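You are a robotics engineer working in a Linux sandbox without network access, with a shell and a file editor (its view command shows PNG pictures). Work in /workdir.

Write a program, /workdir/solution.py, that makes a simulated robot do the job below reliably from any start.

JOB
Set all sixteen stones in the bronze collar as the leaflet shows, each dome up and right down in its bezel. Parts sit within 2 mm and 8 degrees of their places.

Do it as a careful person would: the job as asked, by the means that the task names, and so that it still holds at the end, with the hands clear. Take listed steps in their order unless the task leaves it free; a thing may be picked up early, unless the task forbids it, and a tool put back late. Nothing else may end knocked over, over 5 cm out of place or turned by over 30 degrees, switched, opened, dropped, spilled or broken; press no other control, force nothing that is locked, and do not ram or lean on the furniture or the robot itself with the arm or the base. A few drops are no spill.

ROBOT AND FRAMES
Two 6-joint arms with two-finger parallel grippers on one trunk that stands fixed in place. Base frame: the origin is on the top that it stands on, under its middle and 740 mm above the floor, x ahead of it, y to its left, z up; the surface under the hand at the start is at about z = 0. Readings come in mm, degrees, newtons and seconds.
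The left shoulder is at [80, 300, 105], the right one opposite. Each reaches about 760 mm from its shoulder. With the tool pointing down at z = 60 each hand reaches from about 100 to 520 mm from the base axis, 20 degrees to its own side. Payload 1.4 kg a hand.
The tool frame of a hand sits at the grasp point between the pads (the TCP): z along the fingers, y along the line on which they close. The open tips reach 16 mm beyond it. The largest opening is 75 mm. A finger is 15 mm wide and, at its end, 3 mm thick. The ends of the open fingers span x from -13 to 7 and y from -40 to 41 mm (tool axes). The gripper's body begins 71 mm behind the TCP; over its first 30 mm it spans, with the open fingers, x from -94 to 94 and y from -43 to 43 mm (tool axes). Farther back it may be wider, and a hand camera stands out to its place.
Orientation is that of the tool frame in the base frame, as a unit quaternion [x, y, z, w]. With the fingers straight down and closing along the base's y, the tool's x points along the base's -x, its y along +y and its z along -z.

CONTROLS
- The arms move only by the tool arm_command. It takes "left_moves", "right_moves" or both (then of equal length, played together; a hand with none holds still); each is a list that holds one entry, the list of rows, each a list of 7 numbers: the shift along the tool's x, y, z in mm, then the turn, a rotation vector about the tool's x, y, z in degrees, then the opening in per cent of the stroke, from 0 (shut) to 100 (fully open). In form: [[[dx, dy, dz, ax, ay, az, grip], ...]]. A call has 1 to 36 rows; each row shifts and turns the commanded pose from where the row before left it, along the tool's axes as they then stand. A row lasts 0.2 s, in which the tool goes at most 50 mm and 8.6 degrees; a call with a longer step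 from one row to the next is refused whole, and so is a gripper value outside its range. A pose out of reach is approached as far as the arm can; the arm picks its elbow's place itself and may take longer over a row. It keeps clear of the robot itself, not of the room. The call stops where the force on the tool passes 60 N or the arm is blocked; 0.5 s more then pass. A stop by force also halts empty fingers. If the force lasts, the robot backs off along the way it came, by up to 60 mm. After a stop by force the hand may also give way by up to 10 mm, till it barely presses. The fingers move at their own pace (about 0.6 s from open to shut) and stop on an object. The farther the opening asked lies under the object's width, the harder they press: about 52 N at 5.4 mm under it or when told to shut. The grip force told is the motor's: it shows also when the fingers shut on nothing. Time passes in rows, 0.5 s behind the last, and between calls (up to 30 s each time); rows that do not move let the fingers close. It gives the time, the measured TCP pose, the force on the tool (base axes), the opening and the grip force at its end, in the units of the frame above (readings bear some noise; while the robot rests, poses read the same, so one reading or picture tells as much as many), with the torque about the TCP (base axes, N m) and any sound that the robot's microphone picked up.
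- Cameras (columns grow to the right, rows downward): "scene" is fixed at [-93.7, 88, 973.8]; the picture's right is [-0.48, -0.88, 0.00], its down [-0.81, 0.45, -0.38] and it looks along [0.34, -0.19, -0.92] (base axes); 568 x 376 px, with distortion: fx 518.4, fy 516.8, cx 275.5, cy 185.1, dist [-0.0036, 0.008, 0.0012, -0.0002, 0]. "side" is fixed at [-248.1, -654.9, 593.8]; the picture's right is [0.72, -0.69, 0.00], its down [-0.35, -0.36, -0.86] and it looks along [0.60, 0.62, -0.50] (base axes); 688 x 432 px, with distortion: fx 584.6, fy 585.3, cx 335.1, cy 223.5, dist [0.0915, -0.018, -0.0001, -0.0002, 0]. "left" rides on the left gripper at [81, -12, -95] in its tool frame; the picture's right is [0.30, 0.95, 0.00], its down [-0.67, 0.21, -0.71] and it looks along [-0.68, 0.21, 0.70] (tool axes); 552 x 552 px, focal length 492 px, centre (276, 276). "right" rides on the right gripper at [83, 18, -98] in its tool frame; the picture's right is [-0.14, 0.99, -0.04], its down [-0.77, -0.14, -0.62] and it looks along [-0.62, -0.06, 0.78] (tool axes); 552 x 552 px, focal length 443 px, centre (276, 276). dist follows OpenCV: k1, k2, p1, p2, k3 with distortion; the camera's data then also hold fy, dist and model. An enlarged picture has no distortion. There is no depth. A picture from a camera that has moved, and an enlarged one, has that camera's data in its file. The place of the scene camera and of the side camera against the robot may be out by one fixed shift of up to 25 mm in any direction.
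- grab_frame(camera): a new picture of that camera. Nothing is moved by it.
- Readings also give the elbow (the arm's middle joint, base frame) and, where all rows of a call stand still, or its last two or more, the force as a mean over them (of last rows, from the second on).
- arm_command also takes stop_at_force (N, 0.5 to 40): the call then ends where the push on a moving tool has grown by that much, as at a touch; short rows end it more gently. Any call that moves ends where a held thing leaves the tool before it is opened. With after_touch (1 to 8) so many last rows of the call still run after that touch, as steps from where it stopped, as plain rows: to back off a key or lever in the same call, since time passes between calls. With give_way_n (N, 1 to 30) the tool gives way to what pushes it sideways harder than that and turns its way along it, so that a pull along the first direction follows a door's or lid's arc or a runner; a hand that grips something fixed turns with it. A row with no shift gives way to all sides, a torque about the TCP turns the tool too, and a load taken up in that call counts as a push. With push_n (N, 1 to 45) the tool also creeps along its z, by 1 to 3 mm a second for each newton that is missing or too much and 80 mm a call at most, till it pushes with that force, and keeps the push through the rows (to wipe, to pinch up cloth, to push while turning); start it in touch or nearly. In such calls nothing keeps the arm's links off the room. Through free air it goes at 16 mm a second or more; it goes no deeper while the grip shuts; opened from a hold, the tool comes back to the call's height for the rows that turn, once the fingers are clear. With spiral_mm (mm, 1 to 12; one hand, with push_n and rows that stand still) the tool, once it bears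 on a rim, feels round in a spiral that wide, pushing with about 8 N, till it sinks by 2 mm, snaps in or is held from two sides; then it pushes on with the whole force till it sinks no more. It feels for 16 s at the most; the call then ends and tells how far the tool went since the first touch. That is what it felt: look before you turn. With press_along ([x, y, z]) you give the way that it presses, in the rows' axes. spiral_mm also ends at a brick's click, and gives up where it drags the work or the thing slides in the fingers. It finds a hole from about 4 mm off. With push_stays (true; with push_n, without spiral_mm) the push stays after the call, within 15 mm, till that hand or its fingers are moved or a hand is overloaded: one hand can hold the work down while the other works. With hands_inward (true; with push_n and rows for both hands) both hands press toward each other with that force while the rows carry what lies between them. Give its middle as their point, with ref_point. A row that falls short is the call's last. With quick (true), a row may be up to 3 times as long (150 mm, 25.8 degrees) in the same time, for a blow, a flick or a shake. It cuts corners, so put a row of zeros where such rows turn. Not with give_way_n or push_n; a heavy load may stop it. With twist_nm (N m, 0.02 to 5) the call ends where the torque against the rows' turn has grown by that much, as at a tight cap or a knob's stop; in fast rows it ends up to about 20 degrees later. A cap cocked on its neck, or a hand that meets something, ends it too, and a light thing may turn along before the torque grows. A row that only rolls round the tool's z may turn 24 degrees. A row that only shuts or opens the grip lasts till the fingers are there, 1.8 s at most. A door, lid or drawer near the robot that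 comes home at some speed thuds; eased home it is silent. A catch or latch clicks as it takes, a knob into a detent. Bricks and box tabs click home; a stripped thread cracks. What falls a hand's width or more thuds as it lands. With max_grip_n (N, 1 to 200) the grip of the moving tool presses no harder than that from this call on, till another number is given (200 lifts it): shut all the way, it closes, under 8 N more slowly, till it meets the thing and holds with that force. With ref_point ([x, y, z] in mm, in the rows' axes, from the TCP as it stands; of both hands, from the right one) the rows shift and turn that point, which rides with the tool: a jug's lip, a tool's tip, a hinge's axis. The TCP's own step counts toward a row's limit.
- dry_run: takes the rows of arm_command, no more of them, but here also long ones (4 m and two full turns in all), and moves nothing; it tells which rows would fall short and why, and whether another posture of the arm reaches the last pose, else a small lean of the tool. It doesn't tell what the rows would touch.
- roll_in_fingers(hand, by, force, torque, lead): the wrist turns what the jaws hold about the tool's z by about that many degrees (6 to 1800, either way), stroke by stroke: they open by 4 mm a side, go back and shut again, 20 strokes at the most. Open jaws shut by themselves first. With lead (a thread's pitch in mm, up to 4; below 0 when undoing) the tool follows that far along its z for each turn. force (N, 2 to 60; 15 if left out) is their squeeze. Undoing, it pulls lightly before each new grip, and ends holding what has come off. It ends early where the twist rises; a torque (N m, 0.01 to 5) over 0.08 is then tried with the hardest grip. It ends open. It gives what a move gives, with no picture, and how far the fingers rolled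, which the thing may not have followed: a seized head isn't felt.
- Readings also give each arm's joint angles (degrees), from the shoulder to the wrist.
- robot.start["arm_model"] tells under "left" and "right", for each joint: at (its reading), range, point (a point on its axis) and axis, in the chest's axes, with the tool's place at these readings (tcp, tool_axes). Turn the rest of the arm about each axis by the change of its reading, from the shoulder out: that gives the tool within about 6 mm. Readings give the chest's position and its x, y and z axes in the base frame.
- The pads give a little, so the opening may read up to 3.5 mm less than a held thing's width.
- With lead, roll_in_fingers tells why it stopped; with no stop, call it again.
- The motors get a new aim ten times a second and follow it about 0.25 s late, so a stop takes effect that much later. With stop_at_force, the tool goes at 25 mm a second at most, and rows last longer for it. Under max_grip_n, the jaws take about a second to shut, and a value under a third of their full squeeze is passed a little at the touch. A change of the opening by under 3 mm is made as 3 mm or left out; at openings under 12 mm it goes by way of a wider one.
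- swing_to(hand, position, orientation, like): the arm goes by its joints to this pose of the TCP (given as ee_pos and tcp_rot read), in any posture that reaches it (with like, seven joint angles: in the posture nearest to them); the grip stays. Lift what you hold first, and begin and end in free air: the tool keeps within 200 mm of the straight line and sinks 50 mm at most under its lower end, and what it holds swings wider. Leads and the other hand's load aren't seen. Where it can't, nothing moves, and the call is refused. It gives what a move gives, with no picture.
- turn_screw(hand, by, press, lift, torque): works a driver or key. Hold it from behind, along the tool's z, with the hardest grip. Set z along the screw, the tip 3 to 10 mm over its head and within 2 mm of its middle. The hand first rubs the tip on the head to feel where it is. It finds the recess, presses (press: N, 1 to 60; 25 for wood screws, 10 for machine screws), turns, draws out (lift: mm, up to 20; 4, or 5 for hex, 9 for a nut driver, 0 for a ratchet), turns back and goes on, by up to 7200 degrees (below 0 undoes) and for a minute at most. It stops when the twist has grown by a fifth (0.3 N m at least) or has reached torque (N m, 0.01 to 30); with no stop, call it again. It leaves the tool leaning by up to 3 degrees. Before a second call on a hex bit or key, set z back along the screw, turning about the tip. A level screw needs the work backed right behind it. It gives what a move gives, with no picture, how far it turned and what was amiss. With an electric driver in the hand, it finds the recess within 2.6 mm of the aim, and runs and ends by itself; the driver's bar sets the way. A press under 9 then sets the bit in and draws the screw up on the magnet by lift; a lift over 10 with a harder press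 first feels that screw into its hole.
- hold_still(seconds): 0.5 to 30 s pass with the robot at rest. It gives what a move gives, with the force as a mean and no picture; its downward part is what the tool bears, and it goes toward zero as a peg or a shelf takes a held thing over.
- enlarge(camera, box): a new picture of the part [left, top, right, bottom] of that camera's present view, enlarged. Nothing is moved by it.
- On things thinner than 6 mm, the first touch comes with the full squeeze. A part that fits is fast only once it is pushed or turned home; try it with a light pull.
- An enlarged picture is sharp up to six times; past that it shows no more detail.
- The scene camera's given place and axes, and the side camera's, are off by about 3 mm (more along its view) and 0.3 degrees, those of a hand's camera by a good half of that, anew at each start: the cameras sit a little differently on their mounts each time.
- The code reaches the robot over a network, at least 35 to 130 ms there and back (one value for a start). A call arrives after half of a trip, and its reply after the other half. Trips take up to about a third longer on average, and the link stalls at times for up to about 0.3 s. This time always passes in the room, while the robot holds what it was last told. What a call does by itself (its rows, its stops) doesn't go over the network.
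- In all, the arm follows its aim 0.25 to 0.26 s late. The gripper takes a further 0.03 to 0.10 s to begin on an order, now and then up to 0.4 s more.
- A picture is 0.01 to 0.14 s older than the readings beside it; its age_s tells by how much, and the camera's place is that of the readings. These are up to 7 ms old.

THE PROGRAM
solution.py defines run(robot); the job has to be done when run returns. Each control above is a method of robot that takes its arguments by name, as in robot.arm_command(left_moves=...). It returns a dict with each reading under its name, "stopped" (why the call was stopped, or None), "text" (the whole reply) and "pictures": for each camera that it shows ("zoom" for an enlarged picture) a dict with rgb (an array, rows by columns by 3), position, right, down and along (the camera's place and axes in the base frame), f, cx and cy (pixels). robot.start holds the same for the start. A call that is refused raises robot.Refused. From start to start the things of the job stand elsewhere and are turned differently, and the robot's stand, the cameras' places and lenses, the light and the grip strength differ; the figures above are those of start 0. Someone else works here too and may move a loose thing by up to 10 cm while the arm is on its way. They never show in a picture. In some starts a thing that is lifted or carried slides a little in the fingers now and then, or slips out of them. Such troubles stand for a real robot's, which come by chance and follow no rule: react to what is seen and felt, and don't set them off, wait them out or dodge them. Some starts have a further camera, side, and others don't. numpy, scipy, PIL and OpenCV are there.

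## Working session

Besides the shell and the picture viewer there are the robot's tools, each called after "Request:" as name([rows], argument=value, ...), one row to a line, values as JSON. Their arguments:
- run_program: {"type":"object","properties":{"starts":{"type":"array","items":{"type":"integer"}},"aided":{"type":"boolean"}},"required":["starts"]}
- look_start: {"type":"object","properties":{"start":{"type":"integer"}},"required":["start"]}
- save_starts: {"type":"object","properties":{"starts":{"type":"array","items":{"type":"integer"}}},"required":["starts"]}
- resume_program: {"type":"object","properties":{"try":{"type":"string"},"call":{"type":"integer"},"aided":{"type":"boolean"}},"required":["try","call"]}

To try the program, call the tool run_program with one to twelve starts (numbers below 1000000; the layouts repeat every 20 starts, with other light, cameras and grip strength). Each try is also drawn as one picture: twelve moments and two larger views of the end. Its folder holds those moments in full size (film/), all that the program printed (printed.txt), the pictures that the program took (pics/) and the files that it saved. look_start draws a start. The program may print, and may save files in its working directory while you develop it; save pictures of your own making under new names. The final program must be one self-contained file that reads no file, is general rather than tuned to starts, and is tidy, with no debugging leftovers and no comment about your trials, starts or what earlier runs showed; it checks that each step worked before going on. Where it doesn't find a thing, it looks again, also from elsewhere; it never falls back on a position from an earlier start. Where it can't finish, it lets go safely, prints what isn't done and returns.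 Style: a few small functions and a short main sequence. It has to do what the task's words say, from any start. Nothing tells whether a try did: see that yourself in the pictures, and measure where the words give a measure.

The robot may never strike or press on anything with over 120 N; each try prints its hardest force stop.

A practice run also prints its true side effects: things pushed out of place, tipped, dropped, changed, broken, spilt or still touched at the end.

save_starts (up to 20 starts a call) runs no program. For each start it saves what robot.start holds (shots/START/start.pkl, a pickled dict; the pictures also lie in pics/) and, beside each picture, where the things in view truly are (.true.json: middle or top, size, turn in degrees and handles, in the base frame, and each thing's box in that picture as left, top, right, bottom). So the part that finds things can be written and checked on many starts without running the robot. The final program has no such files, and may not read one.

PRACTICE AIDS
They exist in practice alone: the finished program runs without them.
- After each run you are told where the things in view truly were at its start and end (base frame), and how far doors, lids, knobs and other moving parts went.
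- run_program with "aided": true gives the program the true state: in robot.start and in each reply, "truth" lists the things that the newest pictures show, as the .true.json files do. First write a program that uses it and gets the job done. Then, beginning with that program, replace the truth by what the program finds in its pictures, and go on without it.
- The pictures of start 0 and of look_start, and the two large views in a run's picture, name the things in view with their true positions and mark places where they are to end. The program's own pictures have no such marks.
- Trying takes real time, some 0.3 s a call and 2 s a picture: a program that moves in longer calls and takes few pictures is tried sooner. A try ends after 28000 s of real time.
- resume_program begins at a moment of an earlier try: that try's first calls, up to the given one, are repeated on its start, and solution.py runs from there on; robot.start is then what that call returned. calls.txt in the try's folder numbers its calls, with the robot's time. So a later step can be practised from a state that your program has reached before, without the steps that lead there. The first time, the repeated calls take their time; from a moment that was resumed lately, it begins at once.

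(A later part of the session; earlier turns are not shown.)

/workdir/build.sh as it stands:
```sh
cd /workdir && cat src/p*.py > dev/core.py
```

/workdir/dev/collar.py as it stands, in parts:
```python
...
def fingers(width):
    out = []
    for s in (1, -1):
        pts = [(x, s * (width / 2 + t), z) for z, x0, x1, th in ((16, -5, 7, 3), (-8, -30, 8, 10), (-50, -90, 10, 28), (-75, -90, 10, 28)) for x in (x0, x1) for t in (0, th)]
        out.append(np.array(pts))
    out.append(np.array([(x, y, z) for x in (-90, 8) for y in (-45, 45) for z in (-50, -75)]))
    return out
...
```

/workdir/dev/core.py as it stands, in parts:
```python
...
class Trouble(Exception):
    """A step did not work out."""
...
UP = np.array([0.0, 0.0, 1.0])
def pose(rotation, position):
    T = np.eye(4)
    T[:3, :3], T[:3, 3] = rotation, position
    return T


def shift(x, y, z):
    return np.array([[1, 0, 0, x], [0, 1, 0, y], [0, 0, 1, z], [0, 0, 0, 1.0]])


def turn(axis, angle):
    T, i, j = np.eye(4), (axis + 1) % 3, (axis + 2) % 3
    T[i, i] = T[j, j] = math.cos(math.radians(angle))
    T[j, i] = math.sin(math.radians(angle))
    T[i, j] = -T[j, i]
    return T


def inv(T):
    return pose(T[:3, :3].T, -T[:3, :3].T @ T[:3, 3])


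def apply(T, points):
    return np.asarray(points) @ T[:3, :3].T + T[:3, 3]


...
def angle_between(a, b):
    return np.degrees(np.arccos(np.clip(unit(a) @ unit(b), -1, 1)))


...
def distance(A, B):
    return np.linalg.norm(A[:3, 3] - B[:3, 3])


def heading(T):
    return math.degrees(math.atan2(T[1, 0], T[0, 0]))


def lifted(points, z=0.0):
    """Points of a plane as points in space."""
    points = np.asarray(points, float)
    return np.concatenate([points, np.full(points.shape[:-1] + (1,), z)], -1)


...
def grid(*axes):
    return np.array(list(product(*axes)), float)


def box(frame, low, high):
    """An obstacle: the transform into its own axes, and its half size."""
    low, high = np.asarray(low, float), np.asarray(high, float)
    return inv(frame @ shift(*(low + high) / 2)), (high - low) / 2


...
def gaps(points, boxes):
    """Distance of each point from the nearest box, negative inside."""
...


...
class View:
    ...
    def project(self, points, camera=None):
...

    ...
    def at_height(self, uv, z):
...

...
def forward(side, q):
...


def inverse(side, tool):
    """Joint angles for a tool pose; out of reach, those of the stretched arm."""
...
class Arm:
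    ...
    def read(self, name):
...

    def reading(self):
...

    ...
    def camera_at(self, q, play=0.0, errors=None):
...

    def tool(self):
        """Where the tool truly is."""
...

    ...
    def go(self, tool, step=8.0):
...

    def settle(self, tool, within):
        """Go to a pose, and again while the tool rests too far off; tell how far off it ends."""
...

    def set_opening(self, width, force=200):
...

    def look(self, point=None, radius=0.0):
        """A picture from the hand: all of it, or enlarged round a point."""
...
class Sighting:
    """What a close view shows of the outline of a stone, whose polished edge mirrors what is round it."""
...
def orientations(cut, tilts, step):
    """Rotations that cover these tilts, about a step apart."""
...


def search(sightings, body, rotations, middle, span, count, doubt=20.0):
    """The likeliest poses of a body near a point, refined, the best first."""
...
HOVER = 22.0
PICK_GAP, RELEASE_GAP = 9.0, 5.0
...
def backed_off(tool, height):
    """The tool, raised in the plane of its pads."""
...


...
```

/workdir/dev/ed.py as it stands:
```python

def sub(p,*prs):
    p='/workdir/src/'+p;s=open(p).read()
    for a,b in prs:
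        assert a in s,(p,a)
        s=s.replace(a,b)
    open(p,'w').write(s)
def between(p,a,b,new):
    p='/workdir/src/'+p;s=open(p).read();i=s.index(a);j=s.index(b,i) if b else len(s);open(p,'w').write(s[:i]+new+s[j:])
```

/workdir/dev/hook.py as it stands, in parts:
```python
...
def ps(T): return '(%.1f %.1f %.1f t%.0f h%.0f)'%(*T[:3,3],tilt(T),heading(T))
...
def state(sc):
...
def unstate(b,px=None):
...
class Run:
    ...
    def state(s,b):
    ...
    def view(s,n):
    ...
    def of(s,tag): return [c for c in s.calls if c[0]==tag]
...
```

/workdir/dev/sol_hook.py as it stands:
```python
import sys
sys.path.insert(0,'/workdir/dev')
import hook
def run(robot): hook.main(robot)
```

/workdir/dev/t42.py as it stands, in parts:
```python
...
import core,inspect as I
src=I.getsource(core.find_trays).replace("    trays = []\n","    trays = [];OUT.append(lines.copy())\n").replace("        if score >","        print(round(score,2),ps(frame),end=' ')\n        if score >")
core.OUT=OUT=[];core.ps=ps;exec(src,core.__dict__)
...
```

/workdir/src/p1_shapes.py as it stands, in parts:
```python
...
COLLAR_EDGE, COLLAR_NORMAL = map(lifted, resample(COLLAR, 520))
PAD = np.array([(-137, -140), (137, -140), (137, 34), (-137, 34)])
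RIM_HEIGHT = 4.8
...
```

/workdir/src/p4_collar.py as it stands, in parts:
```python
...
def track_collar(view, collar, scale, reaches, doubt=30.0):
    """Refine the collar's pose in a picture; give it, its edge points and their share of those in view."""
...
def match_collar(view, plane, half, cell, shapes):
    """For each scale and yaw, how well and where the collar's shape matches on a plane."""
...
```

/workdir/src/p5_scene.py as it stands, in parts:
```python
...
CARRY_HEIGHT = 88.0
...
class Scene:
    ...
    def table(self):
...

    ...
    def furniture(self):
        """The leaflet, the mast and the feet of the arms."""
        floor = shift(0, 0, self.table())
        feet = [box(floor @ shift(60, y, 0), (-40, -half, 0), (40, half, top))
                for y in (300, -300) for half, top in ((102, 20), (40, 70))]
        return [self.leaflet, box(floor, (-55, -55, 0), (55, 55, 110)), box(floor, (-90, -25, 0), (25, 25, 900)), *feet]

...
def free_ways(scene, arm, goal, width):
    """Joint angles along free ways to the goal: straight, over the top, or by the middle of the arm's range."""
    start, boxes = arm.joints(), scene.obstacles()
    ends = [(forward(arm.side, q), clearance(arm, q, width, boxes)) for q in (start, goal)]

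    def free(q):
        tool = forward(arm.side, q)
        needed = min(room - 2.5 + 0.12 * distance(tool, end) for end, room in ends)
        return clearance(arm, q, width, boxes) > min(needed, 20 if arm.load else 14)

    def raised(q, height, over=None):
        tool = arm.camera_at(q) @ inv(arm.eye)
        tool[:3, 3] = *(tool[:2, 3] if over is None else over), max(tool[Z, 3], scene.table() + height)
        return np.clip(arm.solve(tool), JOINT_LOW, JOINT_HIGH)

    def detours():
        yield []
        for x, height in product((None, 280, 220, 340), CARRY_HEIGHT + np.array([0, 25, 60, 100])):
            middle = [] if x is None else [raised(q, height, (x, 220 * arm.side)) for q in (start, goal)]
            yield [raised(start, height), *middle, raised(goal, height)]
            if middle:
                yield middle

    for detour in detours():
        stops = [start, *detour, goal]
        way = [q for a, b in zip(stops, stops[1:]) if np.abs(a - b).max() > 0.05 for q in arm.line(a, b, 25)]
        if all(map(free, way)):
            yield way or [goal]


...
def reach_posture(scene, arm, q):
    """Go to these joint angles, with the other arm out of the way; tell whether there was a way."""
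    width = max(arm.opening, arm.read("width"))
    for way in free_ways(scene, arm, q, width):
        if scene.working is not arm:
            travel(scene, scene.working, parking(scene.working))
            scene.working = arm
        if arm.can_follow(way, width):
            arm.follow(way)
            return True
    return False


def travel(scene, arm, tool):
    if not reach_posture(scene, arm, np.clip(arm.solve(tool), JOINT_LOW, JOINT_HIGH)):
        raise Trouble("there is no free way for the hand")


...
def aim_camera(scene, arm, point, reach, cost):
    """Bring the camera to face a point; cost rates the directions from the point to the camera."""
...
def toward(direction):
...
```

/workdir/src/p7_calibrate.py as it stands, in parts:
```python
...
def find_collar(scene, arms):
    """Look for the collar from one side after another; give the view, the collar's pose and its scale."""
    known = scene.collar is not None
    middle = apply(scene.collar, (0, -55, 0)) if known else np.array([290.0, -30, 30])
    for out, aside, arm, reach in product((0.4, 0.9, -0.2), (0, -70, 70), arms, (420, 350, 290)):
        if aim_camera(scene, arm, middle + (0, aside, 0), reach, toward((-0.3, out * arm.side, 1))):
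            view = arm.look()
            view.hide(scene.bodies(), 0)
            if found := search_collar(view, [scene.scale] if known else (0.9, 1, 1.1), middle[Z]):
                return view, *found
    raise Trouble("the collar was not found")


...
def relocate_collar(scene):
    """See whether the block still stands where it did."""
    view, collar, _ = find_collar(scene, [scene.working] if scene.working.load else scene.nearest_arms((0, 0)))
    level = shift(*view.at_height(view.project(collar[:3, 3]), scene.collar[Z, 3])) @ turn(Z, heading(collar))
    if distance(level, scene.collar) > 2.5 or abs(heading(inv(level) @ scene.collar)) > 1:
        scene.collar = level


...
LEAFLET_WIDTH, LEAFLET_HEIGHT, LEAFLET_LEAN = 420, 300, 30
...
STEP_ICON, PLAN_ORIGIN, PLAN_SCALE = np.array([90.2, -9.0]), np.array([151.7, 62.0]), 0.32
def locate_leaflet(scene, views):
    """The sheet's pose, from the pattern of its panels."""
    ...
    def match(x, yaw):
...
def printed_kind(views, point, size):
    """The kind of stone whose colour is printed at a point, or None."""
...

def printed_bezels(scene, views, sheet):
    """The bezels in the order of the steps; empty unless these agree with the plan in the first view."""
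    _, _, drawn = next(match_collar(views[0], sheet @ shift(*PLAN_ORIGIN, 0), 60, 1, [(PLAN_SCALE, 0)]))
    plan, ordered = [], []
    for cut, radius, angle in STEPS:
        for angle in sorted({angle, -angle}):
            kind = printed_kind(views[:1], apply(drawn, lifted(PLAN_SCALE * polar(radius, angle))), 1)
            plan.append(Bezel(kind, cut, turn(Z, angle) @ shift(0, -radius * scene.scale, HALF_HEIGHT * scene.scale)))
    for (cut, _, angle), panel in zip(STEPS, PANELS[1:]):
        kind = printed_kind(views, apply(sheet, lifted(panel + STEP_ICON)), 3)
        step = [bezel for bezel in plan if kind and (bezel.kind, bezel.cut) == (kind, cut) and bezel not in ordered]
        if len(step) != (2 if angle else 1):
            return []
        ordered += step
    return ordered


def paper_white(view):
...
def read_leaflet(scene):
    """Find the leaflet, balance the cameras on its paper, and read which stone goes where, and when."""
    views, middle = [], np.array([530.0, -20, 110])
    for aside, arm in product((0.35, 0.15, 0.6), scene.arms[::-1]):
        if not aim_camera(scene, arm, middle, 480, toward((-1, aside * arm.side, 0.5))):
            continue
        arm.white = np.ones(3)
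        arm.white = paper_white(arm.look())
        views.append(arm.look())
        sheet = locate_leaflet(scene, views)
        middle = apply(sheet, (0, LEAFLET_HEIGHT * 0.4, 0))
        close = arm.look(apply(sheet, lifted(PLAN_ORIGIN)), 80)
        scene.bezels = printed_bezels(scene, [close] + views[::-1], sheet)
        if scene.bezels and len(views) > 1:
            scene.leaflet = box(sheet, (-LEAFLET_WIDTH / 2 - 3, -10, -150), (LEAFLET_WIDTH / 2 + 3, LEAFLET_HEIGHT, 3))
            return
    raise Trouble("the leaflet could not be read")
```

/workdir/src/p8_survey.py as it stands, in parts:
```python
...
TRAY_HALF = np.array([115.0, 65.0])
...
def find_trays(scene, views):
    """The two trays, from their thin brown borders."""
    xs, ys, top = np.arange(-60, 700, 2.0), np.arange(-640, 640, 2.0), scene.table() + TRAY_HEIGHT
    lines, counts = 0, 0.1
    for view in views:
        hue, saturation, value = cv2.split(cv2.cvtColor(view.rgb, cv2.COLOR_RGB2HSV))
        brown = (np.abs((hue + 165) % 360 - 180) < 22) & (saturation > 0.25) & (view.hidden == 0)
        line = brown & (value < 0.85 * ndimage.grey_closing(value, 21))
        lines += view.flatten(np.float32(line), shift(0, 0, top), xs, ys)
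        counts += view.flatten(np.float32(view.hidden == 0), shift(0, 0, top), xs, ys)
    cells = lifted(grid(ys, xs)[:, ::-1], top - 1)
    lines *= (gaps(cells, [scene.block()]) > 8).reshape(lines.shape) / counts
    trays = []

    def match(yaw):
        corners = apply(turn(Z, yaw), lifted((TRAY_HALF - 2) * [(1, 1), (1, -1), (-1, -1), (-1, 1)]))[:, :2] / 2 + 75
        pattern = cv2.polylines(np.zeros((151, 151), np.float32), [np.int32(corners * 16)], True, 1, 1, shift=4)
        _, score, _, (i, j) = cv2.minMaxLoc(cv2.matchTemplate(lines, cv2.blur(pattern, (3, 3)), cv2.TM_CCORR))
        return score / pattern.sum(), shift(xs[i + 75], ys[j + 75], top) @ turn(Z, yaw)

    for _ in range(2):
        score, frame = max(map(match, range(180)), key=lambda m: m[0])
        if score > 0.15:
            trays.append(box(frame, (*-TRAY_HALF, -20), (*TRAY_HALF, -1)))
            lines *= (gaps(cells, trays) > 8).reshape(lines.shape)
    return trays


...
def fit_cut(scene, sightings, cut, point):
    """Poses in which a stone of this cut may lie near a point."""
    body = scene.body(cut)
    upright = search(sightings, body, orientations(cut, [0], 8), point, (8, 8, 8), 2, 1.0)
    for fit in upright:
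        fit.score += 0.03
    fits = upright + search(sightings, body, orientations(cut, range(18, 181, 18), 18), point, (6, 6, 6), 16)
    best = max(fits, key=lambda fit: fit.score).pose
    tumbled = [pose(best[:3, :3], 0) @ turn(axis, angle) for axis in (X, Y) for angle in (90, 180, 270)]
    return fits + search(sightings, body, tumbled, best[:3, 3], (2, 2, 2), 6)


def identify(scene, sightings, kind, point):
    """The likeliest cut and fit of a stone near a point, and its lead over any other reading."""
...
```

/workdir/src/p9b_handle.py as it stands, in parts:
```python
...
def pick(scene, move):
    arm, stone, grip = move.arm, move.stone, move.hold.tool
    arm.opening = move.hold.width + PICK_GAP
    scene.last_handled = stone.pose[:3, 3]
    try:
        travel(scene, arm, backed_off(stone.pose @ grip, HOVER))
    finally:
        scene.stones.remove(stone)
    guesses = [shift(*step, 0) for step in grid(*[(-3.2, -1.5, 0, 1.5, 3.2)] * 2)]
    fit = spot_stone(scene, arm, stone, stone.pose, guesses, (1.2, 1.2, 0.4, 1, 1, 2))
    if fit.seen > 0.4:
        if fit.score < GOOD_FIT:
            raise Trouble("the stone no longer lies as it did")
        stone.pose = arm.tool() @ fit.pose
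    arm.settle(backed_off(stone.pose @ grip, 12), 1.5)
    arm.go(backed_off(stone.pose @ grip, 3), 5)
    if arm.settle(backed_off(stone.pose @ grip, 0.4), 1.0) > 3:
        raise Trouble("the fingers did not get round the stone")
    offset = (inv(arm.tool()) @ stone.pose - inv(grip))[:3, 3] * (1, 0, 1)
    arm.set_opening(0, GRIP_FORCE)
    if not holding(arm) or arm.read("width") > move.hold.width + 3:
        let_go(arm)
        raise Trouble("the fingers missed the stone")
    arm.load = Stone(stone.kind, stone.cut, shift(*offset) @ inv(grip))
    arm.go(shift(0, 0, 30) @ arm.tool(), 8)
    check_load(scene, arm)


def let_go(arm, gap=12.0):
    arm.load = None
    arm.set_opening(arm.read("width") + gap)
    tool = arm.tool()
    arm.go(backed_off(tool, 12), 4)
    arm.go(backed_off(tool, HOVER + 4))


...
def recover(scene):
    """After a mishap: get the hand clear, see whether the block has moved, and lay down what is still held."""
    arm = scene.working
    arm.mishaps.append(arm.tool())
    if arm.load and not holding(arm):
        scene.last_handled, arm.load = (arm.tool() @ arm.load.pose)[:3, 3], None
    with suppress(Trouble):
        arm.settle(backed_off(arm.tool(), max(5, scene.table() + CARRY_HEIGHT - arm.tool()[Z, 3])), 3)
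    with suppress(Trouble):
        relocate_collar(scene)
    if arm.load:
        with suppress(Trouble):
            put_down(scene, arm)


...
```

Request:
resume_program(try="020_start37", call=903)

```text
start 37: the program ran to its end; ended at 1248 s after 17 calls; force stops 0; side effects: cabochon is still touched; picture: runs/021_start37/film.png
truly, at the start (base frame, mm): collar setting block middle [266.0, -5.0, 10.0], turned -176.0 degrees; amethyst oval middle [420.0, -318.0, 7.0], turned 78.0 degrees; carnelian oval middle [185.0, -243.0, 7.0], turned 83.0 degrees; malachite drop middle [417.0, 246.0, 7.0], turned 33.0 degrees; turquoise drop middle [352.0, -233.0, 7.0], turned 57.0 degrees; large lapis drop middle [268.0, 285.0, 7.0], turned -155.0 degrees; turquoise drop middle [256.0, 143.0, -2.0], turned 140.0 degrees; malachite drop middle [218.0, -227.0, 7.0], turned -85.0 degrees; carnelian oval middle [415.0, 152.0, 7.0], turned 20.0 degrees; amethyst oval middle [269.0, -341.0, 7.0], turned 74.0 degrees; malachite cabochon middle [375.0, -376.0, -2.0], turned -1.0 degrees; lapis square middle [356.0, 199.0, 7.0], turned -144.0 degrees; amber square middle [231.0, 274.0, 7.0], turned 174.0 degrees; howlite hexagon middle [388.0, -298.0, 7.0], turned 127.0 degrees; amber square middle [294.0, 208.0, 7.0], turned -55.0 degrees; lapis square middle [174.0, 216.0, -2.0], turned 104.0 degrees
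truly, at the end (base frame, mm): collar setting block middle [266.0, -5.0, 10.0], turned -176.0 degrees; amethyst oval middle [420.0, -318.0, 7.0], turned 78.0 degrees; carnelian oval middle [185.0, -243.0, 7.0], turned 83.0 degrees; malachite drop middle [417.0, 246.0, 7.0], turned 33.0 degrees; turquoise drop middle [352.0, -233.0, 7.0], turned 57.0 degrees; large lapis drop middle [268.0, 285.0, 7.0], turned -155.0 degrees; turquoise drop middle [256.0, 143.0, -2.0], turned 140.0 degrees; malachite drop middle [218.0, -227.0, 7.0], turned -85.0 degrees; carnelian oval middle [415.0, 152.0, 7.0], turned 20.0 degrees; amethyst oval middle [269.0, -341.0, 7.0], turned 74.0 degrees; malachite cabochon middle [375.0, -376.0, -2.0], turned -1.0 degrees; lapis square middle [324.0, -15.0, 32.0], turned -140.0 degrees; amber square middle [233.0, 1.0, 32.0], turned 31.0 degrees; howlite hexagon middle [265.0, 10.0, 32.0], turned 124.0 degrees; amber square middle [298.0, 5.0, 32.0], turned -113.0 degrees; lapis square middle [178.0, 134.0, 2.0], turned -167.0 degrees
{'ee_pos': [152.5, 114.0, 19.4], 'tcp_rot': [0.234, 0.889, -0.128, 0.373], 'contact_force': [0.3, 1.9, 0.5], 'mean force': [0.44, 1.74, 0.48], 'wrist_torque': [-0.01, 0.03, -0.02], 'width': 14.0, 'finger_force': 22.1, 'joint angles': [81.9, -39.0, 0.0, 162.2, 21.7, 122.7, 41.7], 'elbow': [39.1, 445.0, 310.0]} None
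{'ee_pos': [153.4, 115.2, 19.9], 'tcp_rot': [0.23, 0.889, -0.126, 0.375], 'contact_force': [-0.3, -1.0, -6.0], 'wrist_torque': [-0.34, -0.64, 0.2], 'width': 14.0, 'finger_force': 21.3, 'joint angles': [81.8, -39.1, 0.0, 162.1, 22.0, 123.1, 42.1], 'elbow': [39.1, 445.0, 310.0]} None
{'ee_pos': [154.6, 117.1, 20.5], 'tcp_rot': [0.224, 0.89, -0.123, 0.378], 'contact_force': [-0.7, -2.4, -11.1], 'wrist_torque': [-0.81, -1.43, 0.31], 'width': 14.0, 'finger_force': 21.3, 'joint angles': [81.8, -39.4, 0.0, 162.1, 22.6, 123.7, 42.7], 'elbow': [38.9, 445.9, 309.1]} None
{'ee_pos': [156.2, 119.2, 21.3], 'tcp_rot': [0.216, 0.891, -0.12, 0.381], 'contact_force': [-0.2, -2.9, -15.3], 'wrist_torque': [-1.08, -1.97, 0.57], 'width': 14.0, 'finger_force': 21.8, 'joint angles': [81.8, -39.7, 0.0, 162.0, 23.4, 124.5, 43.6], 'elbow': [38.9, 446.9, 308.0]} None
{'ee_pos': [156.9, 121.0, 22.2], 'tcp_rot': [0.209, 0.892, -0.118, 0.384], 'contact_force': [-0.1, -2.8, -21.0], 'wrist_torque': [-1.38, -2.51, 0.66], 'width': 14.0, 'finger_force': 21.3, 'joint angles': [81.8, -40.0, 0.0, 162.0, 24.0, 125.1, 44.3], 'elbow': [39.1, 448.0, 307.0]} None
{'ee_pos': [157.9, 121.9, 22.6], 'tcp_rot': [0.206, 0.892, -0.114, 0.386], 'contact_force': [0.0, -3.4, -24.1], 'wrist_torque': [-1.44, -2.84, 0.82], 'width': 14.0, 'finger_force': 21.2, 'joint angles': [81.9, -40.0, 0.0, 161.8, 24.6, 125.8, 44.8], 'elbow': [39.1, 448.0, 307.0]} None
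{'ee_pos': [159.0, 123.9, 23.4], 'tcp_rot': [0.2, 0.893, -0.111, 0.388], 'contact_force': [-1.8, -4.8, -29.2], 'wrist_torque': [-1.82, -3.53, 0.95], 'width': 14.0, 'finger_force': 21.4, 'joint angles': [81.9, -40.1, 0.0, 161.7, 25.1, 126.3, 45.5], 'elbow': [39.0, 449.0, 307.0]} None
{'ee_pos': [160.2, 125.3, 23.7], 'tcp_rot': [0.194, 0.893, -0.109, 0.39], 'contact_force': [-1.4, -4.8, -34.2], 'wrist_torque': [-2.08, -4.22, 1.06], 'width': 14.0, 'finger_force': 21.2, 'joint angles': [81.8, -40.3, 0.0, 161.7, 25.6, 126.8, 46.0], 'elbow': [38.0, 449.1, 306.0]} None
```

View /workdir/out/show.jpg

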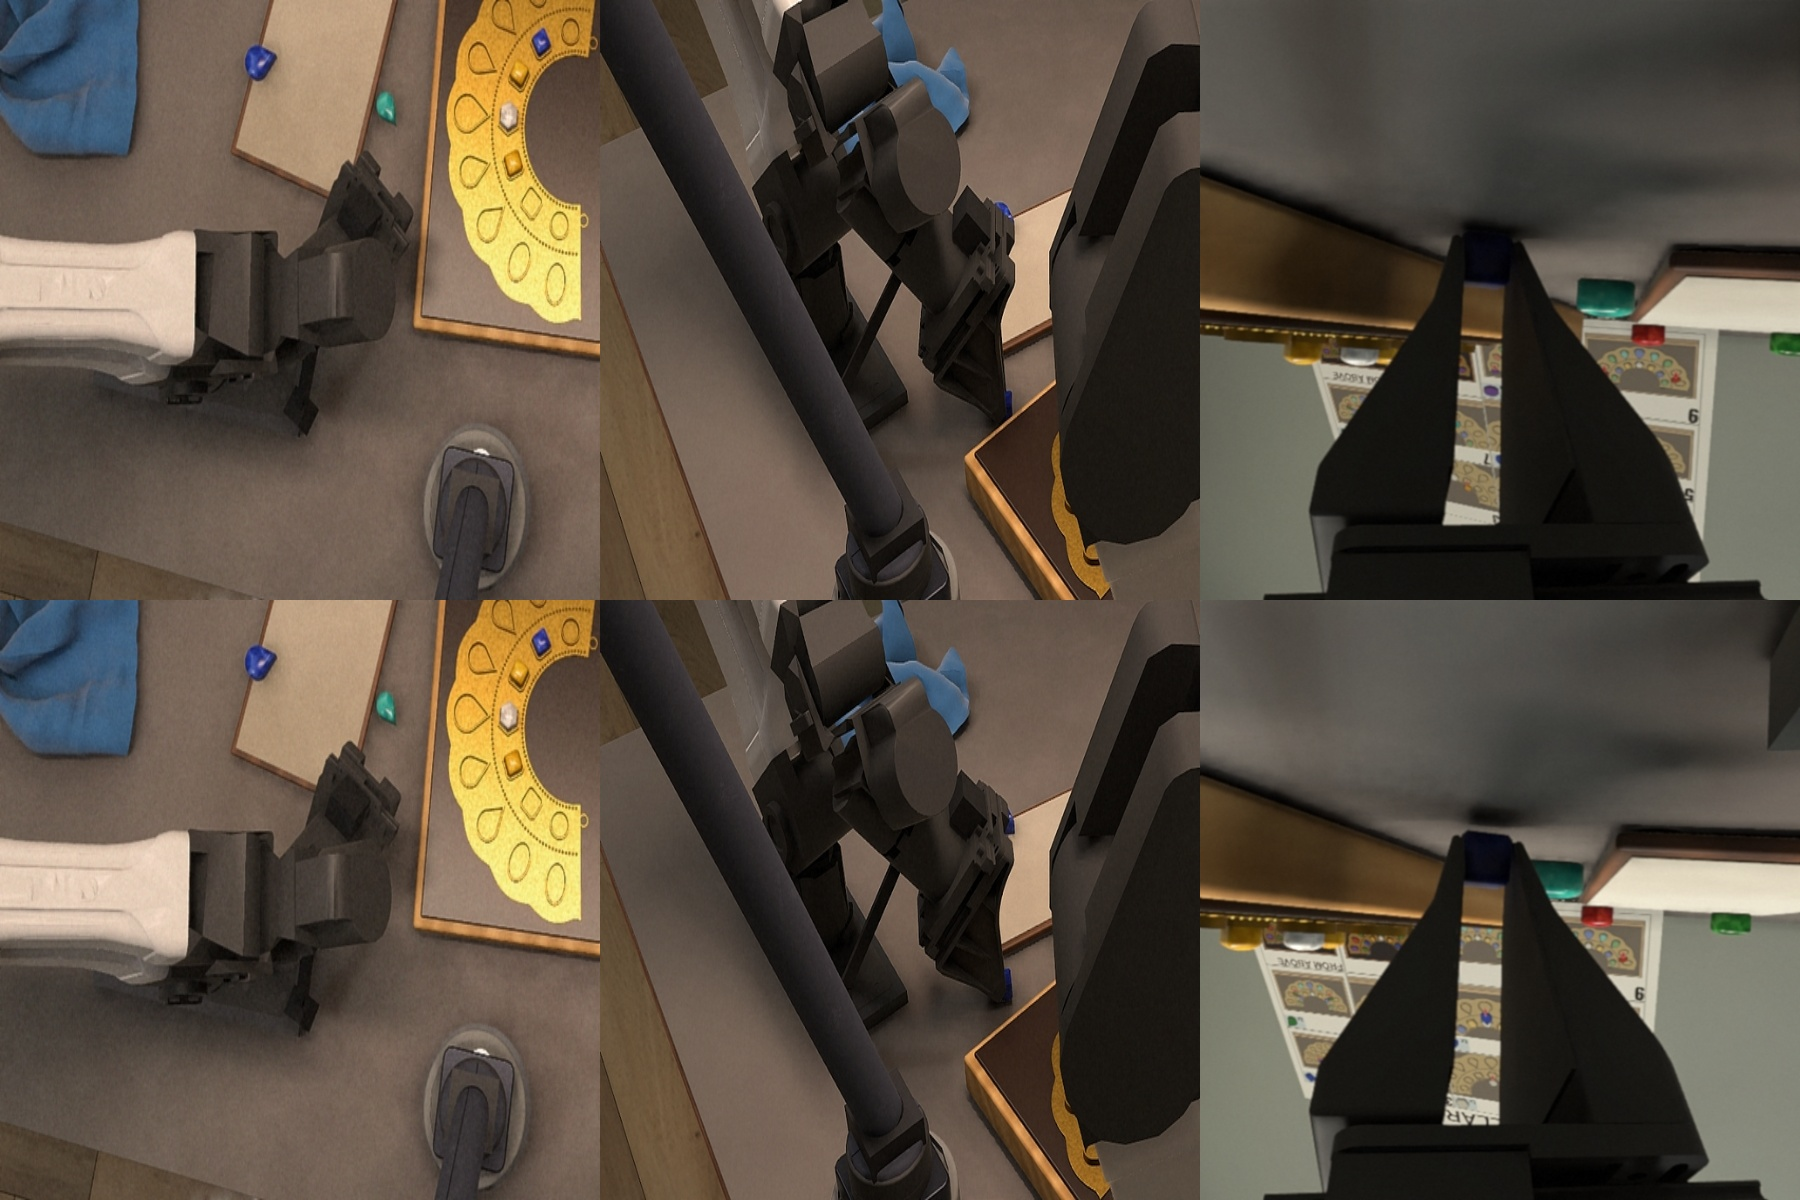

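```bash
cd /workdir && cat > solution.py <<'E'
import sys
sys.path.insert(0,'/workdir/dev')
from hook import *
def run(robot):
    r=Run('020_start37');c=[c for c in r.of('advance') if c[1]==877][0];sc=unstate(c[2],robot);a=sc.arms[0];a.reply=robot.start;a.aim=a.reading();a.opening=0
    def mv(d,tag=''):
        R=a.aim[:3,:3];a.aim=shift(*d)@a.aim;n=max(1,int(np.linalg.norm(d)/5))
        a.reply=robot.arm_command(left_moves=[[[*map(float,R.T@d/n),0,0,0,0]]*n+[[0]*7]])
        if tag: print(tag,(a.tool()@a.eye)[:3,3].round(0),a.read('contact_force'),a.read('wrist_torque'),a.reply['stopped'] or '','REACH' if 'out of reach' in a.reply['text'] else '')
        return np.linalg.norm(a.read('contact_force'))
    for i in range(8):
        mv((-4,0,0));f=mv((0,0,10),'up')
        if f<6: break
        mv((0,0,-10))
    for i in range(5):
        if mv((0,0,12),'rise')>15: break
    for i in range(5):
        if mv((8,0,0),'x')>15: break
    for i in range(6):
        if mv((0,0,-10),'down')>15: break
E
```

```text
(no output)
```

Request:
resume_program(try="020_start37", call=903)

```text
start 37: the program ran to its end; ended at 1259 s after 17 calls; force stops 0; side effects: cabochon is still touched; picture: runs/022_start37/film.png
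truly, at the start (base frame, mm): collar setting block middle [266.0, -5.0, 10.0], turned -176.0 degrees; amethyst oval middle [420.0, -318.0, 7.0], turned 78.0 degrees; carnelian oval middle [185.0, -243.0, 7.0], turned 83.0 degrees; malachite drop middle [417.0, 246.0, 7.0], turned 33.0 degrees; turquoise drop middle [352.0, -233.0, 7.0], turned 57.0 degrees; large lapis drop middle [268.0, 285.0, 7.0], turned -155.0 degrees; turquoise drop middle [256.0, 143.0, -2.0], turned 140.0 degrees; malachite drop middle [218.0, -227.0, 7.0], turned -85.0 degrees; carnelian oval middle [415.0, 152.0, 7.0], turned 20.0 degrees; amethyst oval middle [269.0, -341.0, 7.0], turned 74.0 degrees; malachite cabochon middle [375.0, -376.0, -2.0], turned -1.0 degrees; lapis square middle [356.0, 199.0, 7.0], turned -144.0 degrees; amber square middle [231.0, 274.0, 7.0], turned 174.0 degrees; howlite hexagon middle [388.0, -298.0, 7.0], turned 127.0 degrees; amber square middle [294.0, 208.0, 7.0], turned -55.0 degrees; lapis square middle [174.0, 216.0, -2.0], turned 104.0 degrees
truly, at the end (base frame, mm): collar setting block middle [266.0, -5.0, 10.0], turned -176.0 degrees; amethyst oval middle [420.0, -318.0, 7.0], turned 78.0 degrees; carnelian oval middle [185.0, -243.0, 7.0], turned 83.0 degrees; malachite drop middle [417.0, 246.0, 7.0], turned 33.0 degrees; turquoise drop middle [352.0, -233.0, 7.0], turned 57.0 degrees; large lapis drop middle [268.0, 285.0, 7.0], turned -155.0 degrees; turquoise drop middle [256.0, 143.0, -2.0], turned 140.0 degrees; malachite drop middle [218.0, -227.0, 7.0], turned -85.0 degrees; carnelian oval middle [415.0, 152.0, 7.0], turned 20.0 degrees; amethyst oval middle [269.0, -341.0, 7.0], turned 74.0 degrees; malachite cabochon middle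 [375.0, -376.0, -2.0], turned -1.0 degrees; lapis square middle [324.0, -15.0, 32.0], turned -140.0 degrees; amber square middle [233.0, 1.0, 32.0], turned 31.0 degrees; howlite hexagon middle [265.0, 10.0, 32.0], turned 124.0 degrees; amber square middle [298.0, 5.0, 32.0], turned -113.0 degrees; lapis square middle [198.0, 112.0, 36.0], turned 41.0 degrees
up [ 30. 174.  36.] [0.2, 0.1, -1.8] [-0.03, 0.03, -0.01]  
rise [ 29. 174.  47.] [2.2, -0.2, -1.3] [0.0, -0.01, -0.01]  
rise [ 29. 174.  59.] [-0.1, 0.7, -1.0] [-0.03, -0.03, 0.0]  
rise [ 28. 174.  70.] [1.2, -0.9, -1.9] [-0.03, -0.01, -0.01]  
rise [ 28. 173.  82.] [0.3, -0.4, -1.8] [-0.07, -0.01, -0.01]  
rise [ 29. 173.  94.] [-0.2, 1.1, -1.1] [-0.03, -0.03, -0.03]  
x [ 36. 175.  96.] [-1.0, 0.3, -1.2] [0.0, -0.03, 0.03]  
x [ 44. 174.  96.] [-1.2, 1.3, -1.6] [0.01, 0.01, 0.03]  
x [ 51. 173.  97.] [-0.1, 1.4, -0.7] [0.01, 0.0, 0.02]  
x [ 59. 172.  97.] [-1.2, 1.2, -0.3] [0.03, 0.02, 0.05]  
x [ 67. 172.  97.] [-1.6, 1.1, -0.4] [0.03, 0.01, -0.01]  
down [ 66. 172.  88.] [-0.8, -1.7, 1.0] [0.05, 0.01, 0.02]  
down [ 67. 173.  78.] [-3.1, 2.3, -1.2] [0.07, 0.04, 0.06]  
down [ 67. 173.  68.] [-0.8, 0.2, 0.2] [0.06, 0.02, 0.01]  
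down [ 66. 173.  64.] [-0.6, 0.9, 8.1] [0.7, 0.99, -0.08]  
down [ 65. 173.  63.] [-1.4, 3.2, 19.2] [1.62, 2.42, -0.44]
```

```bash
cd /workdir && cp dev/sol_hook.py solution.py; f(){ awk -v a=$2 -v b=$3 '$1>=a && $1<=b' runs/020_start$1/log.txt | grep -v -E 'tool-goal|collar [0-9]|PRINT|spot' | cut -c1-170 | tr -s ' ' | head -$4; }; f 35 1355 1460 14; grep -E 'pick.*larg|inspect lapis OK.*larg' runs/020_start32/log.txt | cut -c1-120 | tr -s ' '; cat > dev/t44.py <<'E'
from hook import *
R=[]
for name in('020_start37','020_start38','020_start32','020_start16'):
    r=Run(name);c=r.of('leaf')[0];sc=r.state(c[2])
    for n in [n for n in sorted(r.V) if c[1]-128<n<c[1]]:
        v=r.view(n);a=sc.arms[v.e['hand']=='right']
        v.camera=a.camera_at(inverse(a.side,v.read@inv(a.bracket)))
        col,cnt,sh=track_collar(v,sc.collar,sc.scale,(20,12,6,3,3))
        if cnt>200 and sh>.8:
            m=apply(sc.collar,(0,-55,0));p=v.at_height(v.project(apply(col,(0,-55,0))),m[2]);R.append((math.dist(m,v.camera[:3,3]),angle_between(v.camera[:3,3]-m,UP),math.dist(p,m),cnt,abs(heading(inv(col)@sc.collar))))
R=np.array(R)
for lo,hi in((0,240),(240,320),(320,390),(390,600)):
    k=(R[:,0]>lo)&(R[:,0]<hi);print(lo,k.sum(),R[k].mean(0),R[k].max(0))
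E
python dev/t44.py
```

```text
1368 1702 139 width 15.9
1368 1702 139 set
1382 1715 140 let_go (363.8 -13.5 36.9 t0 h62) off [0.46 0.21 0.13] [1.5, 1.7, 2.0]
1384 1717 140 !! STOP stopped in row 3 (right hand): the held thing left the tool; the commanded pose is now the measured one
1384 1717 140 !! TROUBLE let_go a move ended early: stopped in row 3 (right hand): the held thing left the tool; the commanded pose is now the measured one
1384 1717 140 recover
1390 1729 140 collar stays
1390 1729 140 == advance 13 carne-oval
1390 1729 140 find_again carnelian [363.43 -13.49 36.26]
1402 1746 142 inspect carne OK 3 oval (363.9 -13.5 37.5 t0 h63) h42.0 d3 [0.54]
1402 1746 142 pick right carne-oval (363.9 -13.5 37.5 t0 h63) slant 0 w 17 cost 17/12
1413 1762 142 width 15.6
1413 1762 142 set
1429 1775 142 let_go (364.3 -13.9 37.0 t0 h62) off [0.4 0.07 0.57] [0.7, 0.3, 0.9]
 515 772 99 inspect lapis OK 3 larg (398.8 248.1 14.9 t179 h-121) h15.6 d6 [0.23, 0.66]
 858 1205 128 pick left lapis-larg (398.8 248.1 14.9 t179 h-121) slant 135 w 24 cost 154/151
 912 1280 136 inspect lapis OK 4 larg (390.2 199.3 25.1 t90 h-17) h25.9 d12 [0.26, 0.57]
 912 1280 137 pick left lapis-larg (390.2 199.3 25.1 t90 h-17) slant 60 w 24 cost 77/73
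 970 1362 148 inspect lapis OK 3 larg (314.4 104.8 40.0 t180 h155) h40.7 d7 [0.25, 0.77]
 970 1362 148 pick left lapis-larg (314.4 104.8 40.0 t180 h155) slant 135 w 24 cost 153/151
1029 1453 159 inspect lapis OK 3 larg (303.7 82.3 47.8 t89 h137) h48.6 d10 [0.29, 0.59]
1029 1453 159 pick left lapis-larg (303.7 82.3 47.8 t89 h137) slant 45 w 24 cost 70/58
1064 1506 163 inspect lapis OK 3 larg (369.2 267.8 16.9 t179 h159) h17.7 d3 [0.23, 0.72]
1064 1506 163 pick left lapis-larg (369.2 267.8 16.9 t179 h159) slant 135 w 25 cost 155/150
1120 1586 170 inspect lapis OK 4 larg (291.8 127.9 41.7 t90 h146) h42.5 d26 [0.24, 0.75]
1120 1586 170 pick right lapis-larg (291.8 127.9 41.7 t90 h146) slant 50 w 30 cost 78/74
1165 1661 178 inspect lapis OK 5 larg (349.0 -220.8 16.8 t0 h155) h17.6 d2 [0.22, 0.74]
1165 1661 178 pick right lapis-larg (349.0 -220.8 16.8 t0 h155) slant 0 w 24 cost 21/16
0 36 [200.12  28.53   0.98 269.69   0.13] [207.97  52.94   2.37 320.     0.27]
240 37 [276.66  41.45   0.86 368.22   0.1 ] [286.41  63.35   1.76 474.     0.22]
320 22 [357.5   45.76   1.08 421.45   0.12] [385.05  60.18   2.93 498.     0.37]
390 5 [425.28  28.87   1.11 394.2    0.09] [461.69  40.15   1.96 520.     0.17]
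```

```bash
cd /workdir && cp -r src bak/src3 && python - <<'E'
import sys;sys.path.insert(0,'dev')
from ed import *
sub('p5_scene.py',('''        feet = [box(floor @ shift(60, y, 0), (-40, -half, 0), (40, half, top))
                for y in (300, -300) for half, top in ((102, 20), (40, 70))]
''','''        feet = [box(floor @ shift(60, y, 0), (-55, -117, 0), (50, 117, 70)) for y in (300, -300)]
'''),
('''    def free(q):
        tool = forward(arm.side, q)
        needed = min(room - 2.5 + 0.12 * distance(tool, end) for end, room in ends)
''','''    def free(q, flare):
        tool = forward(arm.side, q)
        needed = min(room - 2.5 + flare * distance(tool, end) for end, room in ends)
'''),
('''    for detour in detours():
''','''    for flare, detour in ((flare, detour) for flare in (0.12, 0.03) for detour in detours()):
'''),
("if all(map(free, way)):","if all(free(q, flare) for q in way):"),
('''JOINT_HIGH)):
        raise Trouble("there is no free way''','''JOINT_HIGH)):
        arm.mishaps.append(tool)
        raise Trouble("there is no free way'''),
("    for way in free_ways(scene, arm, q, width):","    for way in islice(free_ways(scene, arm, q, width), 12):"))
sub('p7_calibrate.py',
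('''    for out, aside, arm, reach in product((0.4, 0.9, -0.2), (0, -70, 70), arms, (420, 350, 290)):
''','''    reaches = (330, 420, 280) if known else (420, 350, 290)
    for out, aside, arm, reach in product((0.4, 0.9, -0.2), (0, -70, 70), arms, reaches):
'''),
("apply(scene.collar, (0, -55, 0))","apply(scene.collar, COLLAR_MIDDLE)"),
('''    level = shift(*view.at_height(view.project(collar[:3, 3]), scene.collar[Z, 3])) @ turn(Z, heading(collar))
    if distance(level, scene.collar) > 2.5 or''','''    middle = view.at_height(view.project(apply(collar, COLLAR_MIDDLE)), scene.collar[Z, 3])
    level = shift(*middle) @ turn(Z, heading(collar)) @ shift(*-COLLAR_MIDDLE)
    if distance(level, scene.collar) > 3.5 or'''))
between('p7_calibrate.py','    views, middle = [], np.array([530.0','            scene.leaflet = box(','''    views, plans = [], []
    sheet = shift(470, -20, 0) @ turn(Z, -90) @ turn(X, 90 - LEAFLET_LEAN)
    for (aside, height), arm in product(((0.35, 0.4), (0.15, 0.8), (0.6, 0.2), (0, 0.6)), scene.arms[::-1]):
        point, side = apply(sheet, (0, LEAFLET_HEIGHT * height, 0)), toward((-1, aside * arm.side, 0.5))
        if not any(aim_camera(scene, arm, point, reach, side) for reach in (480, 420)):
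            continue
        arm.white = np.ones(3)
        arm.white = paper_white(arm.look())
        views.insert(0, arm.look())
        sheet = locate_leaflet(scene, views)
        plans.append(arm.look(apply(sheet, lifted(PLAN_ORIGIN)), 80))
        scene.bezels = max((printed_bezels(scene, plan, views, sheet) for plan in plans), key=len)
        if scene.bezels and len(views) > 1:
''')
sub('p7_calibrate.py',('''def printed_bezels(scene, views, sheet):
    """The bezels in the order of the steps; empty unless these agree with the plan in the first view."""
    _, _, drawn = next(match_collar(views[0], sheet''','''def printed_bezels(scene, close, views, sheet):
    """The bezels in the order of the steps; empty unless these agree with the plan in the close view."""
    _, _, drawn = next(match_collar(close, sheet'''),("printed_kind(views[:1],","printed_kind([close],"))
sub('p1_shapes.py',("PAD = np","COLLAR_MIDDLE = np.array([0, -55.0, 0])\nPAD = np"))
between('p8_survey.py','    def match(yaw):','            lines *= (gaps(cells, trays)','''    def match(yaw, half):
        corners = apply(turn(Z, yaw), lifted((half - 2) * [(1, 1), (1, -1), (-1, -1), (-1, 1)]))[:, :2] / 2 + 75
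        pattern = cv2.polylines(np.zeros((151, 151), np.float32), [np.int32(corners * 16)], True, 1, 1, shift=4)
        _, score, _, (i, j) = cv2.minMaxLoc(cv2.matchTemplate(lines, cv2.blur(pattern, (3, 3)), cv2.TM_CCORR))
        return score / pattern.sum(), shift(xs[i + 75], ys[j + 75], top) @ turn(Z, yaw), half

    for _ in range(2):
        matches = (match(yaw, scale * TRAY_HALF) for yaw, scale in product(range(180), np.linspace(0.92, 1.08, 5)))
        score, frame, half = max(matches, key=lambda m: m[0])
        if score > 0.07:
            trays.append(box(frame, (*-half, -20), (*half, -1)))
''')
sub('p8_survey.py',("point, (8, 8, 8), 2, 1.0)","point, (8, 8, 11), 2, 1.0)"),
("    fits = upright + search(sightings, body, orientations(cut, range(18, 181, 18), 18), point, (6, 6, 6), 16)",
 "    fits = upright + search(sightings, body, orientations(cut, range(18, 181, 18), 18), point + 4 * UP, (7, 7, 14), 16)"))
sub('p9b_handle.py',("apply(scene.collar, (0, -55, 0))","apply(scene.collar, COLLAR_MIDDLE)"),
("    arm.opening = move.hold.width + PICK_GAP\n","    arm.set_opening(move.hold.width + PICK_GAP)\n"),
('''    arm.go(backed_off(tool, 12), 4)
    arm.go(backed_off(tool, HOVER + 4))''','''    with suppress(Trouble):  # The robot may end this move where the stone leaves the fingers.
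        arm.go(backed_off(tool, 12), 4)
    arm.go(backed_off(tool, HOVER + 4))'''),
('''        arm.settle(backed_off(arm.tool(), max(5, scene.table() + CARRY_HEIGHT - arm.tool()[Z, 3])), 3)
''','''        arm.go(arm.tool())
        for _ in range(int((scene.table() + CARRY_HEIGHT - arm.tool()[Z, 3]) / 14)):
            arm.go(backed_off(arm.tool(), 14))
'''))
E
sh build.sh; python dev/t42.py; cat dev/reg.py
```

```text
runs/019_start11 30 1.01 0.39 (252.0 -252.0 9.1 t0 h170) 0.34 (294.0 242.0 9.1 t0 h173) 
runs/019_start13 30 0.93 0.45 (346.0 -244.0 5.5 t0 h1) 0.4 (324.0 278.0 5.5 t0 h4) 
runs/019_start20 30 1.06 0.24 (322.0 -290.0 11.7 t0 h9) 0.19 (248.0 202.0 11.7 t0 h8) 
runs/019_start3 25 1.06 0.43 (334.0 -274.0 3.4 t0 h3) 0.41 (322.0 222.0 3.4 t0 h176) 
runs/019_start4 27 0.93 0.4 (372.0 -146.0 0.8 t0 h9) 0.37 (346.0 348.0 0.8 t0 h179) 
runs/020_start16 32 0.96 0.4 (258.0 -348.0 8.1 t0 h177) 0.28 (278.0 152.0 8.1 t0 h170) 
runs/020_start27 26 0.92 0.27 (310.0 -366.0 9.3 t0 h4) 0.22 (318.0 146.0 9.3 t0 h7) 
runs/020_start28 35 1.07 0.36 (304.0 -370.0 6.5 t0 h179) 0.25 (294.0 146.0 6.5 t0 h8) 
runs/020_start32 30 1.07 0.27 (278.0 -242.0 8.2 t0 h177) 0.23 (316.0 240.0 8.2 t0 h172) 
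runs/020_start35 26 1.06 0.39 (324.0 -282.0 4.6 t0 h2) 0.3 (322.0 210.0 4.6 t0 h176) 
runs/020_start37 25 1.05 0.29 (294.0 -290.0 4.1 t0 h1) 0.22 (298.0 222.0 4.1 t0 h172) 
runs/020_start38 39 0.94 0.4 (250.0 -348.0 11.5 t0 h177) 0.31 (296.0 142.0 11.5 t0 h3) 
from hook import *
import collections
def regress(names,show=True):
    R=collections.defaultdict(list)
    for name in names:
        r=Run(name);sc=r.sc
        for c in r.of('spot'):
            k,cn,e,T,s,held=c[3]
            if s<.1 or held and c[1]%3: continue
            v=r.view(c[1]);T=v.tool@T;R['held' if held else 'lying',k].append(refine([Sighting(v,k,T[:3,3])],sc.body(CUT[cn]),T,(1,1,.4,1,1,2),.01).score)
        for c in r.of('seated'):
            k,cn,T,s,ok=c[3]
            if s<.1: continue
            v=r.view(c[1]);S=Sighting(v,k,T[:3,3]);b=sc.body(CUT[cn])
            w,t=(v.cover(apply(T,np.maximum(b,(-99,-99,z))),2*S.scale) for z in(-99,1));v.hidden|=w&~t
            R['seated',k].append(refine([S],b,T,(.6,.6,.6,2,2,2),.01).score)
        for c in r.of('inspect')[:40]:
            k,p,ns,F,ok=c[3]
            if not F: continue
            cn=max(F,key=lambda k:F[k][0]);T=F[cn][1]
            R['true' if ok else 'false',k].append(refine([Sighting(r.view(n),k,p) for n in ns],sc.body(CUT[cn]),T,[1]*6).score)
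    for t in('lying','held','seated','true','false'):
        print('%-6s'%t,' '.join('%s %.2f/%.2f'%(k[:3],(max if t=='false' else min)(R[t,k]),np.median(R[t,k])) for k in(*KINDS,HOWLITE) if R[t,k]))
if __name__=='__main__': regress(sys.argv[1:])
```

```bash
cd /workdir && python - <<'E'
import sys;sys.path.insert(0,'dev')
from ed import *
between('p8_survey.py','        return score / pattern.sum(), shift(xs[i + 75]','            lines *= (gaps(cells, trays)','''        return score / pattern.sum(), shift(xs[i + 75], ys[j + 75], top) @ turn(Z, yaw), half

    for _ in range(2):
        yaws, halves = range(0, 180, 2), TRAY_HALF * np.linspace(0.92, 1.08, 5)[:, None]
        for _ in range(2):
            score, frame, half = max((match(*shape) for shape in product(yaws, halves)), key=lambda m: m[0])
            yaws, halves = heading(frame) + np.arange(-2, 3), half + grid(range(-5, 6), range(-4, 5))
        if score > 0.07:
            trays.append(box(frame, (*-half, -20), (*half, -1)))
''')
E
sh build.sh; sed -i 's/ps(frame),end/ps(frame),half,end/' dev/t42.py; time python dev/t42.py; cat > dev/t45.py <<'E'
from hook import *
for a in sys.argv[1:]:
    if 'start' in a: r=Run(a);continue
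    for c in r.of('inspect'):
        if c[1]==int(a):
            k,p,ns,F,ok=c[3];S=[Sighting(r.view(n),k,r.V[n]['p']) for n in ns];t=time.time()
            cut,f,lead=identify(r.sc,S,k,r.V[ns[-1]]['p']);b=max(F.values(),key=lambda x:x[0])
            print(a,k,len(ns),'was %.2f'%b[0],ps(b[1]),'now',cut.name,'%.2f lead %.2f'%(f.score,lead),ps(f.pose),'flip %.0f'%angle_between(f.pose[:3,2],b[1][:3,2]),'%.1fs'%(time.time()-t))
E
python dev/t45.py 020_start32 912 1029 1120 1165 020_start37 1127 1653 1678 1365 15495 295 347 441 511 525 541
```

```text
runs/019_start11 30 1.01 0.43 (252.0 -252.0 9.1 t0 h170) [116.  66.] 0.39 (294.0 242.0 9.1 t0 h172) [116.  67.] 
runs/019_start13 30 0.93 0.53 (348.0 -244.0 5.5 t0 h1) [115.6  68.6] 0.51 (328.0 280.0 5.5 t0 h4) [115.6  67.6] 
runs/019_start20 30 1.06 0.3 (316.0 -292.0 11.7 t0 h9) [120.  64.] 0.22 (246.0 200.0 11.7 t0 h8) [108.4  64.4] 
runs/019_start3 25 1.06 0.5 (334.0 -274.0 3.4 t0 h3) [113.  66.] 0.45 (322.0 222.0 3.4 t0 h176) [114.  67.] 
runs/019_start4 27 0.93 0.41 (372.0 -146.0 0.8 t0 h9) [114.  65.] 0.39 (346.0 350.0 0.8 t0 h-1) [115.  64.] 
runs/020_start16 32 0.96 0.4 (258.0 -348.0 8.1 t0 h177) [111.4  63.4] 0.28 (276.0 152.0 8.1 t0 h170) [111.4  63.4] 
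runs/020_start27 26 0.92 0.29 (330.0 -364.0 9.3 t0 h4) [109.4  63.4] 0.23 (318.0 146.0 9.3 t0 h7) [111.4  63.4] 
runs/020_start28 35 1.07 0.4 (302.0 -372.0 6.5 t0 h0) [115.  63.] 0.27 (294.0 146.0 6.5 t0 h7) [115.  63.] 
runs/020_start32 30 1.07 0.29 (286.0 -242.0 8.2 t0 h177) [119.2  70.2] 0.24 (328.0 238.0 8.2 t0 h172) [119.2  71.2] 
runs/020_start35 26 1.06 0.43 (324.0 -282.0 4.6 t0 h1) [109.4  61.4] 0.32 (322.0 210.0 4.6 t0 h177) [109.4  61.4] 
runs/020_start37 25 1.05 0.32 (294.0 -290.0 4.1 t0 h1) [122.2  70.2] 0.24 (298.0 222.0 4.1 t0 h172) [121.6  67.6] 
runs/020_start38 39 0.94 0.47 (250.0 -348.0 11.5 t0 h177) [116.  63.] 0.37 (296.0 142.0 11.5 t0 h3) [116.  63.] 
912 lapis 4 was 0.57 (390.2 199.3 25.1 t90 h-17) now large drop 0.78 lead 0.17 (390.8 201.5 25.5 t90 h163) flip 179 2.6s
1029 lapis 3 was 0.59 (303.7 82.3 47.8 t89 h137) now large drop 0.70 lead 0.11 (302.2 80.6 47.8 t90 h-43) flip 180 2.0s
1120 lapis 4 was 0.75 (291.8 127.9 41.7 t90 h146) now large drop 0.64 lead 0.07 (292.0 127.7 41.5 t90 h146) flip 0 2.7s
1165 lapis 5 was 0.74 (349.0 -220.8 16.8 t0 h155) now large drop 0.74 lead 0.08 (349.0 -220.8 16.8 t0 h155) flip 0 3.1s
1127 lapis 4 was 0.23 (277.9 183.8 11.2 t91 h-169) now large drop 0.61 lead 0.01 (279.4 181.6 13.0 t90 h152) flip 1 2.4s
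1653 malachite 5 was 0.37 (389.7 214.7 9.2 t90 h-14) now drop 0.70 lead 0.12 (390.1 214.4 17.6 t90 h166) flip 0 2.7s
1678 malachite 5 was 0.34 (391.5 214.4 9.3 t89 h-15) now drop 0.71 lead 0.11 (390.7 214.4 17.3 t89 h167) flip 1 2.7s
1365 lapis 3 was 0.60 (279.1 184.4 10.8 t91 h-29) now large drop 0.83 lead 0.18 (281.2 183.3 12.6 t90 h-30) flip 1 1.9s
15495 carnelian 4 was 0.58 (371.3 215.6 12.2 t90 h-17) now oval 0.77 lead 0.19 (371.8 217.6 12.3 t89 h159) flip 179 1.2s
295 carnelian 5 was 0.60 (405.8 153.9 9.6 t179 h-160) now oval 0.65 lead 0.05 (405.8 153.8 12.0 t2 h20) flip 179 1.5s
347 malachite 5 was 0.64 (407.6 247.9 9.9 t180 h-147) now drop 0.64 lead 0.06 (407.6 247.5 12.5 t0 h33) flip 180 3.0s
441 lapis 5 was 0.72 (162.6 217.1 2.7 t90 h-115) now square 0.70 lead 0.09 (162.7 217.1 2.7 t90 h-102) flip 0 3.2s
511 howlite 3 was 0.24 (401.2 -343.9 7.6 t109 h-150) now hexagon 0.27 lead 0.01 (402.0 -346.3 0.5 t89 h-167) flip 162 0.5s
525 howlite 3 was 0.26 (412.1 262.6 -1.8 t0 h22) now hexagon 0.27 lead 0.00 (414.3 259.5 -3.5 t74 h-62) flip 74 0.5s
541 howlite 3 was 0.26 (198.4 291.2 -1.6 t89 h86) now hexagon 0.28 lead 0.04 (197.7 290.9 -1.7 t90 h-97) flip 1 0.5s
real	0m55.846s
user	0m59.904s
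sys	0m0.521s
```

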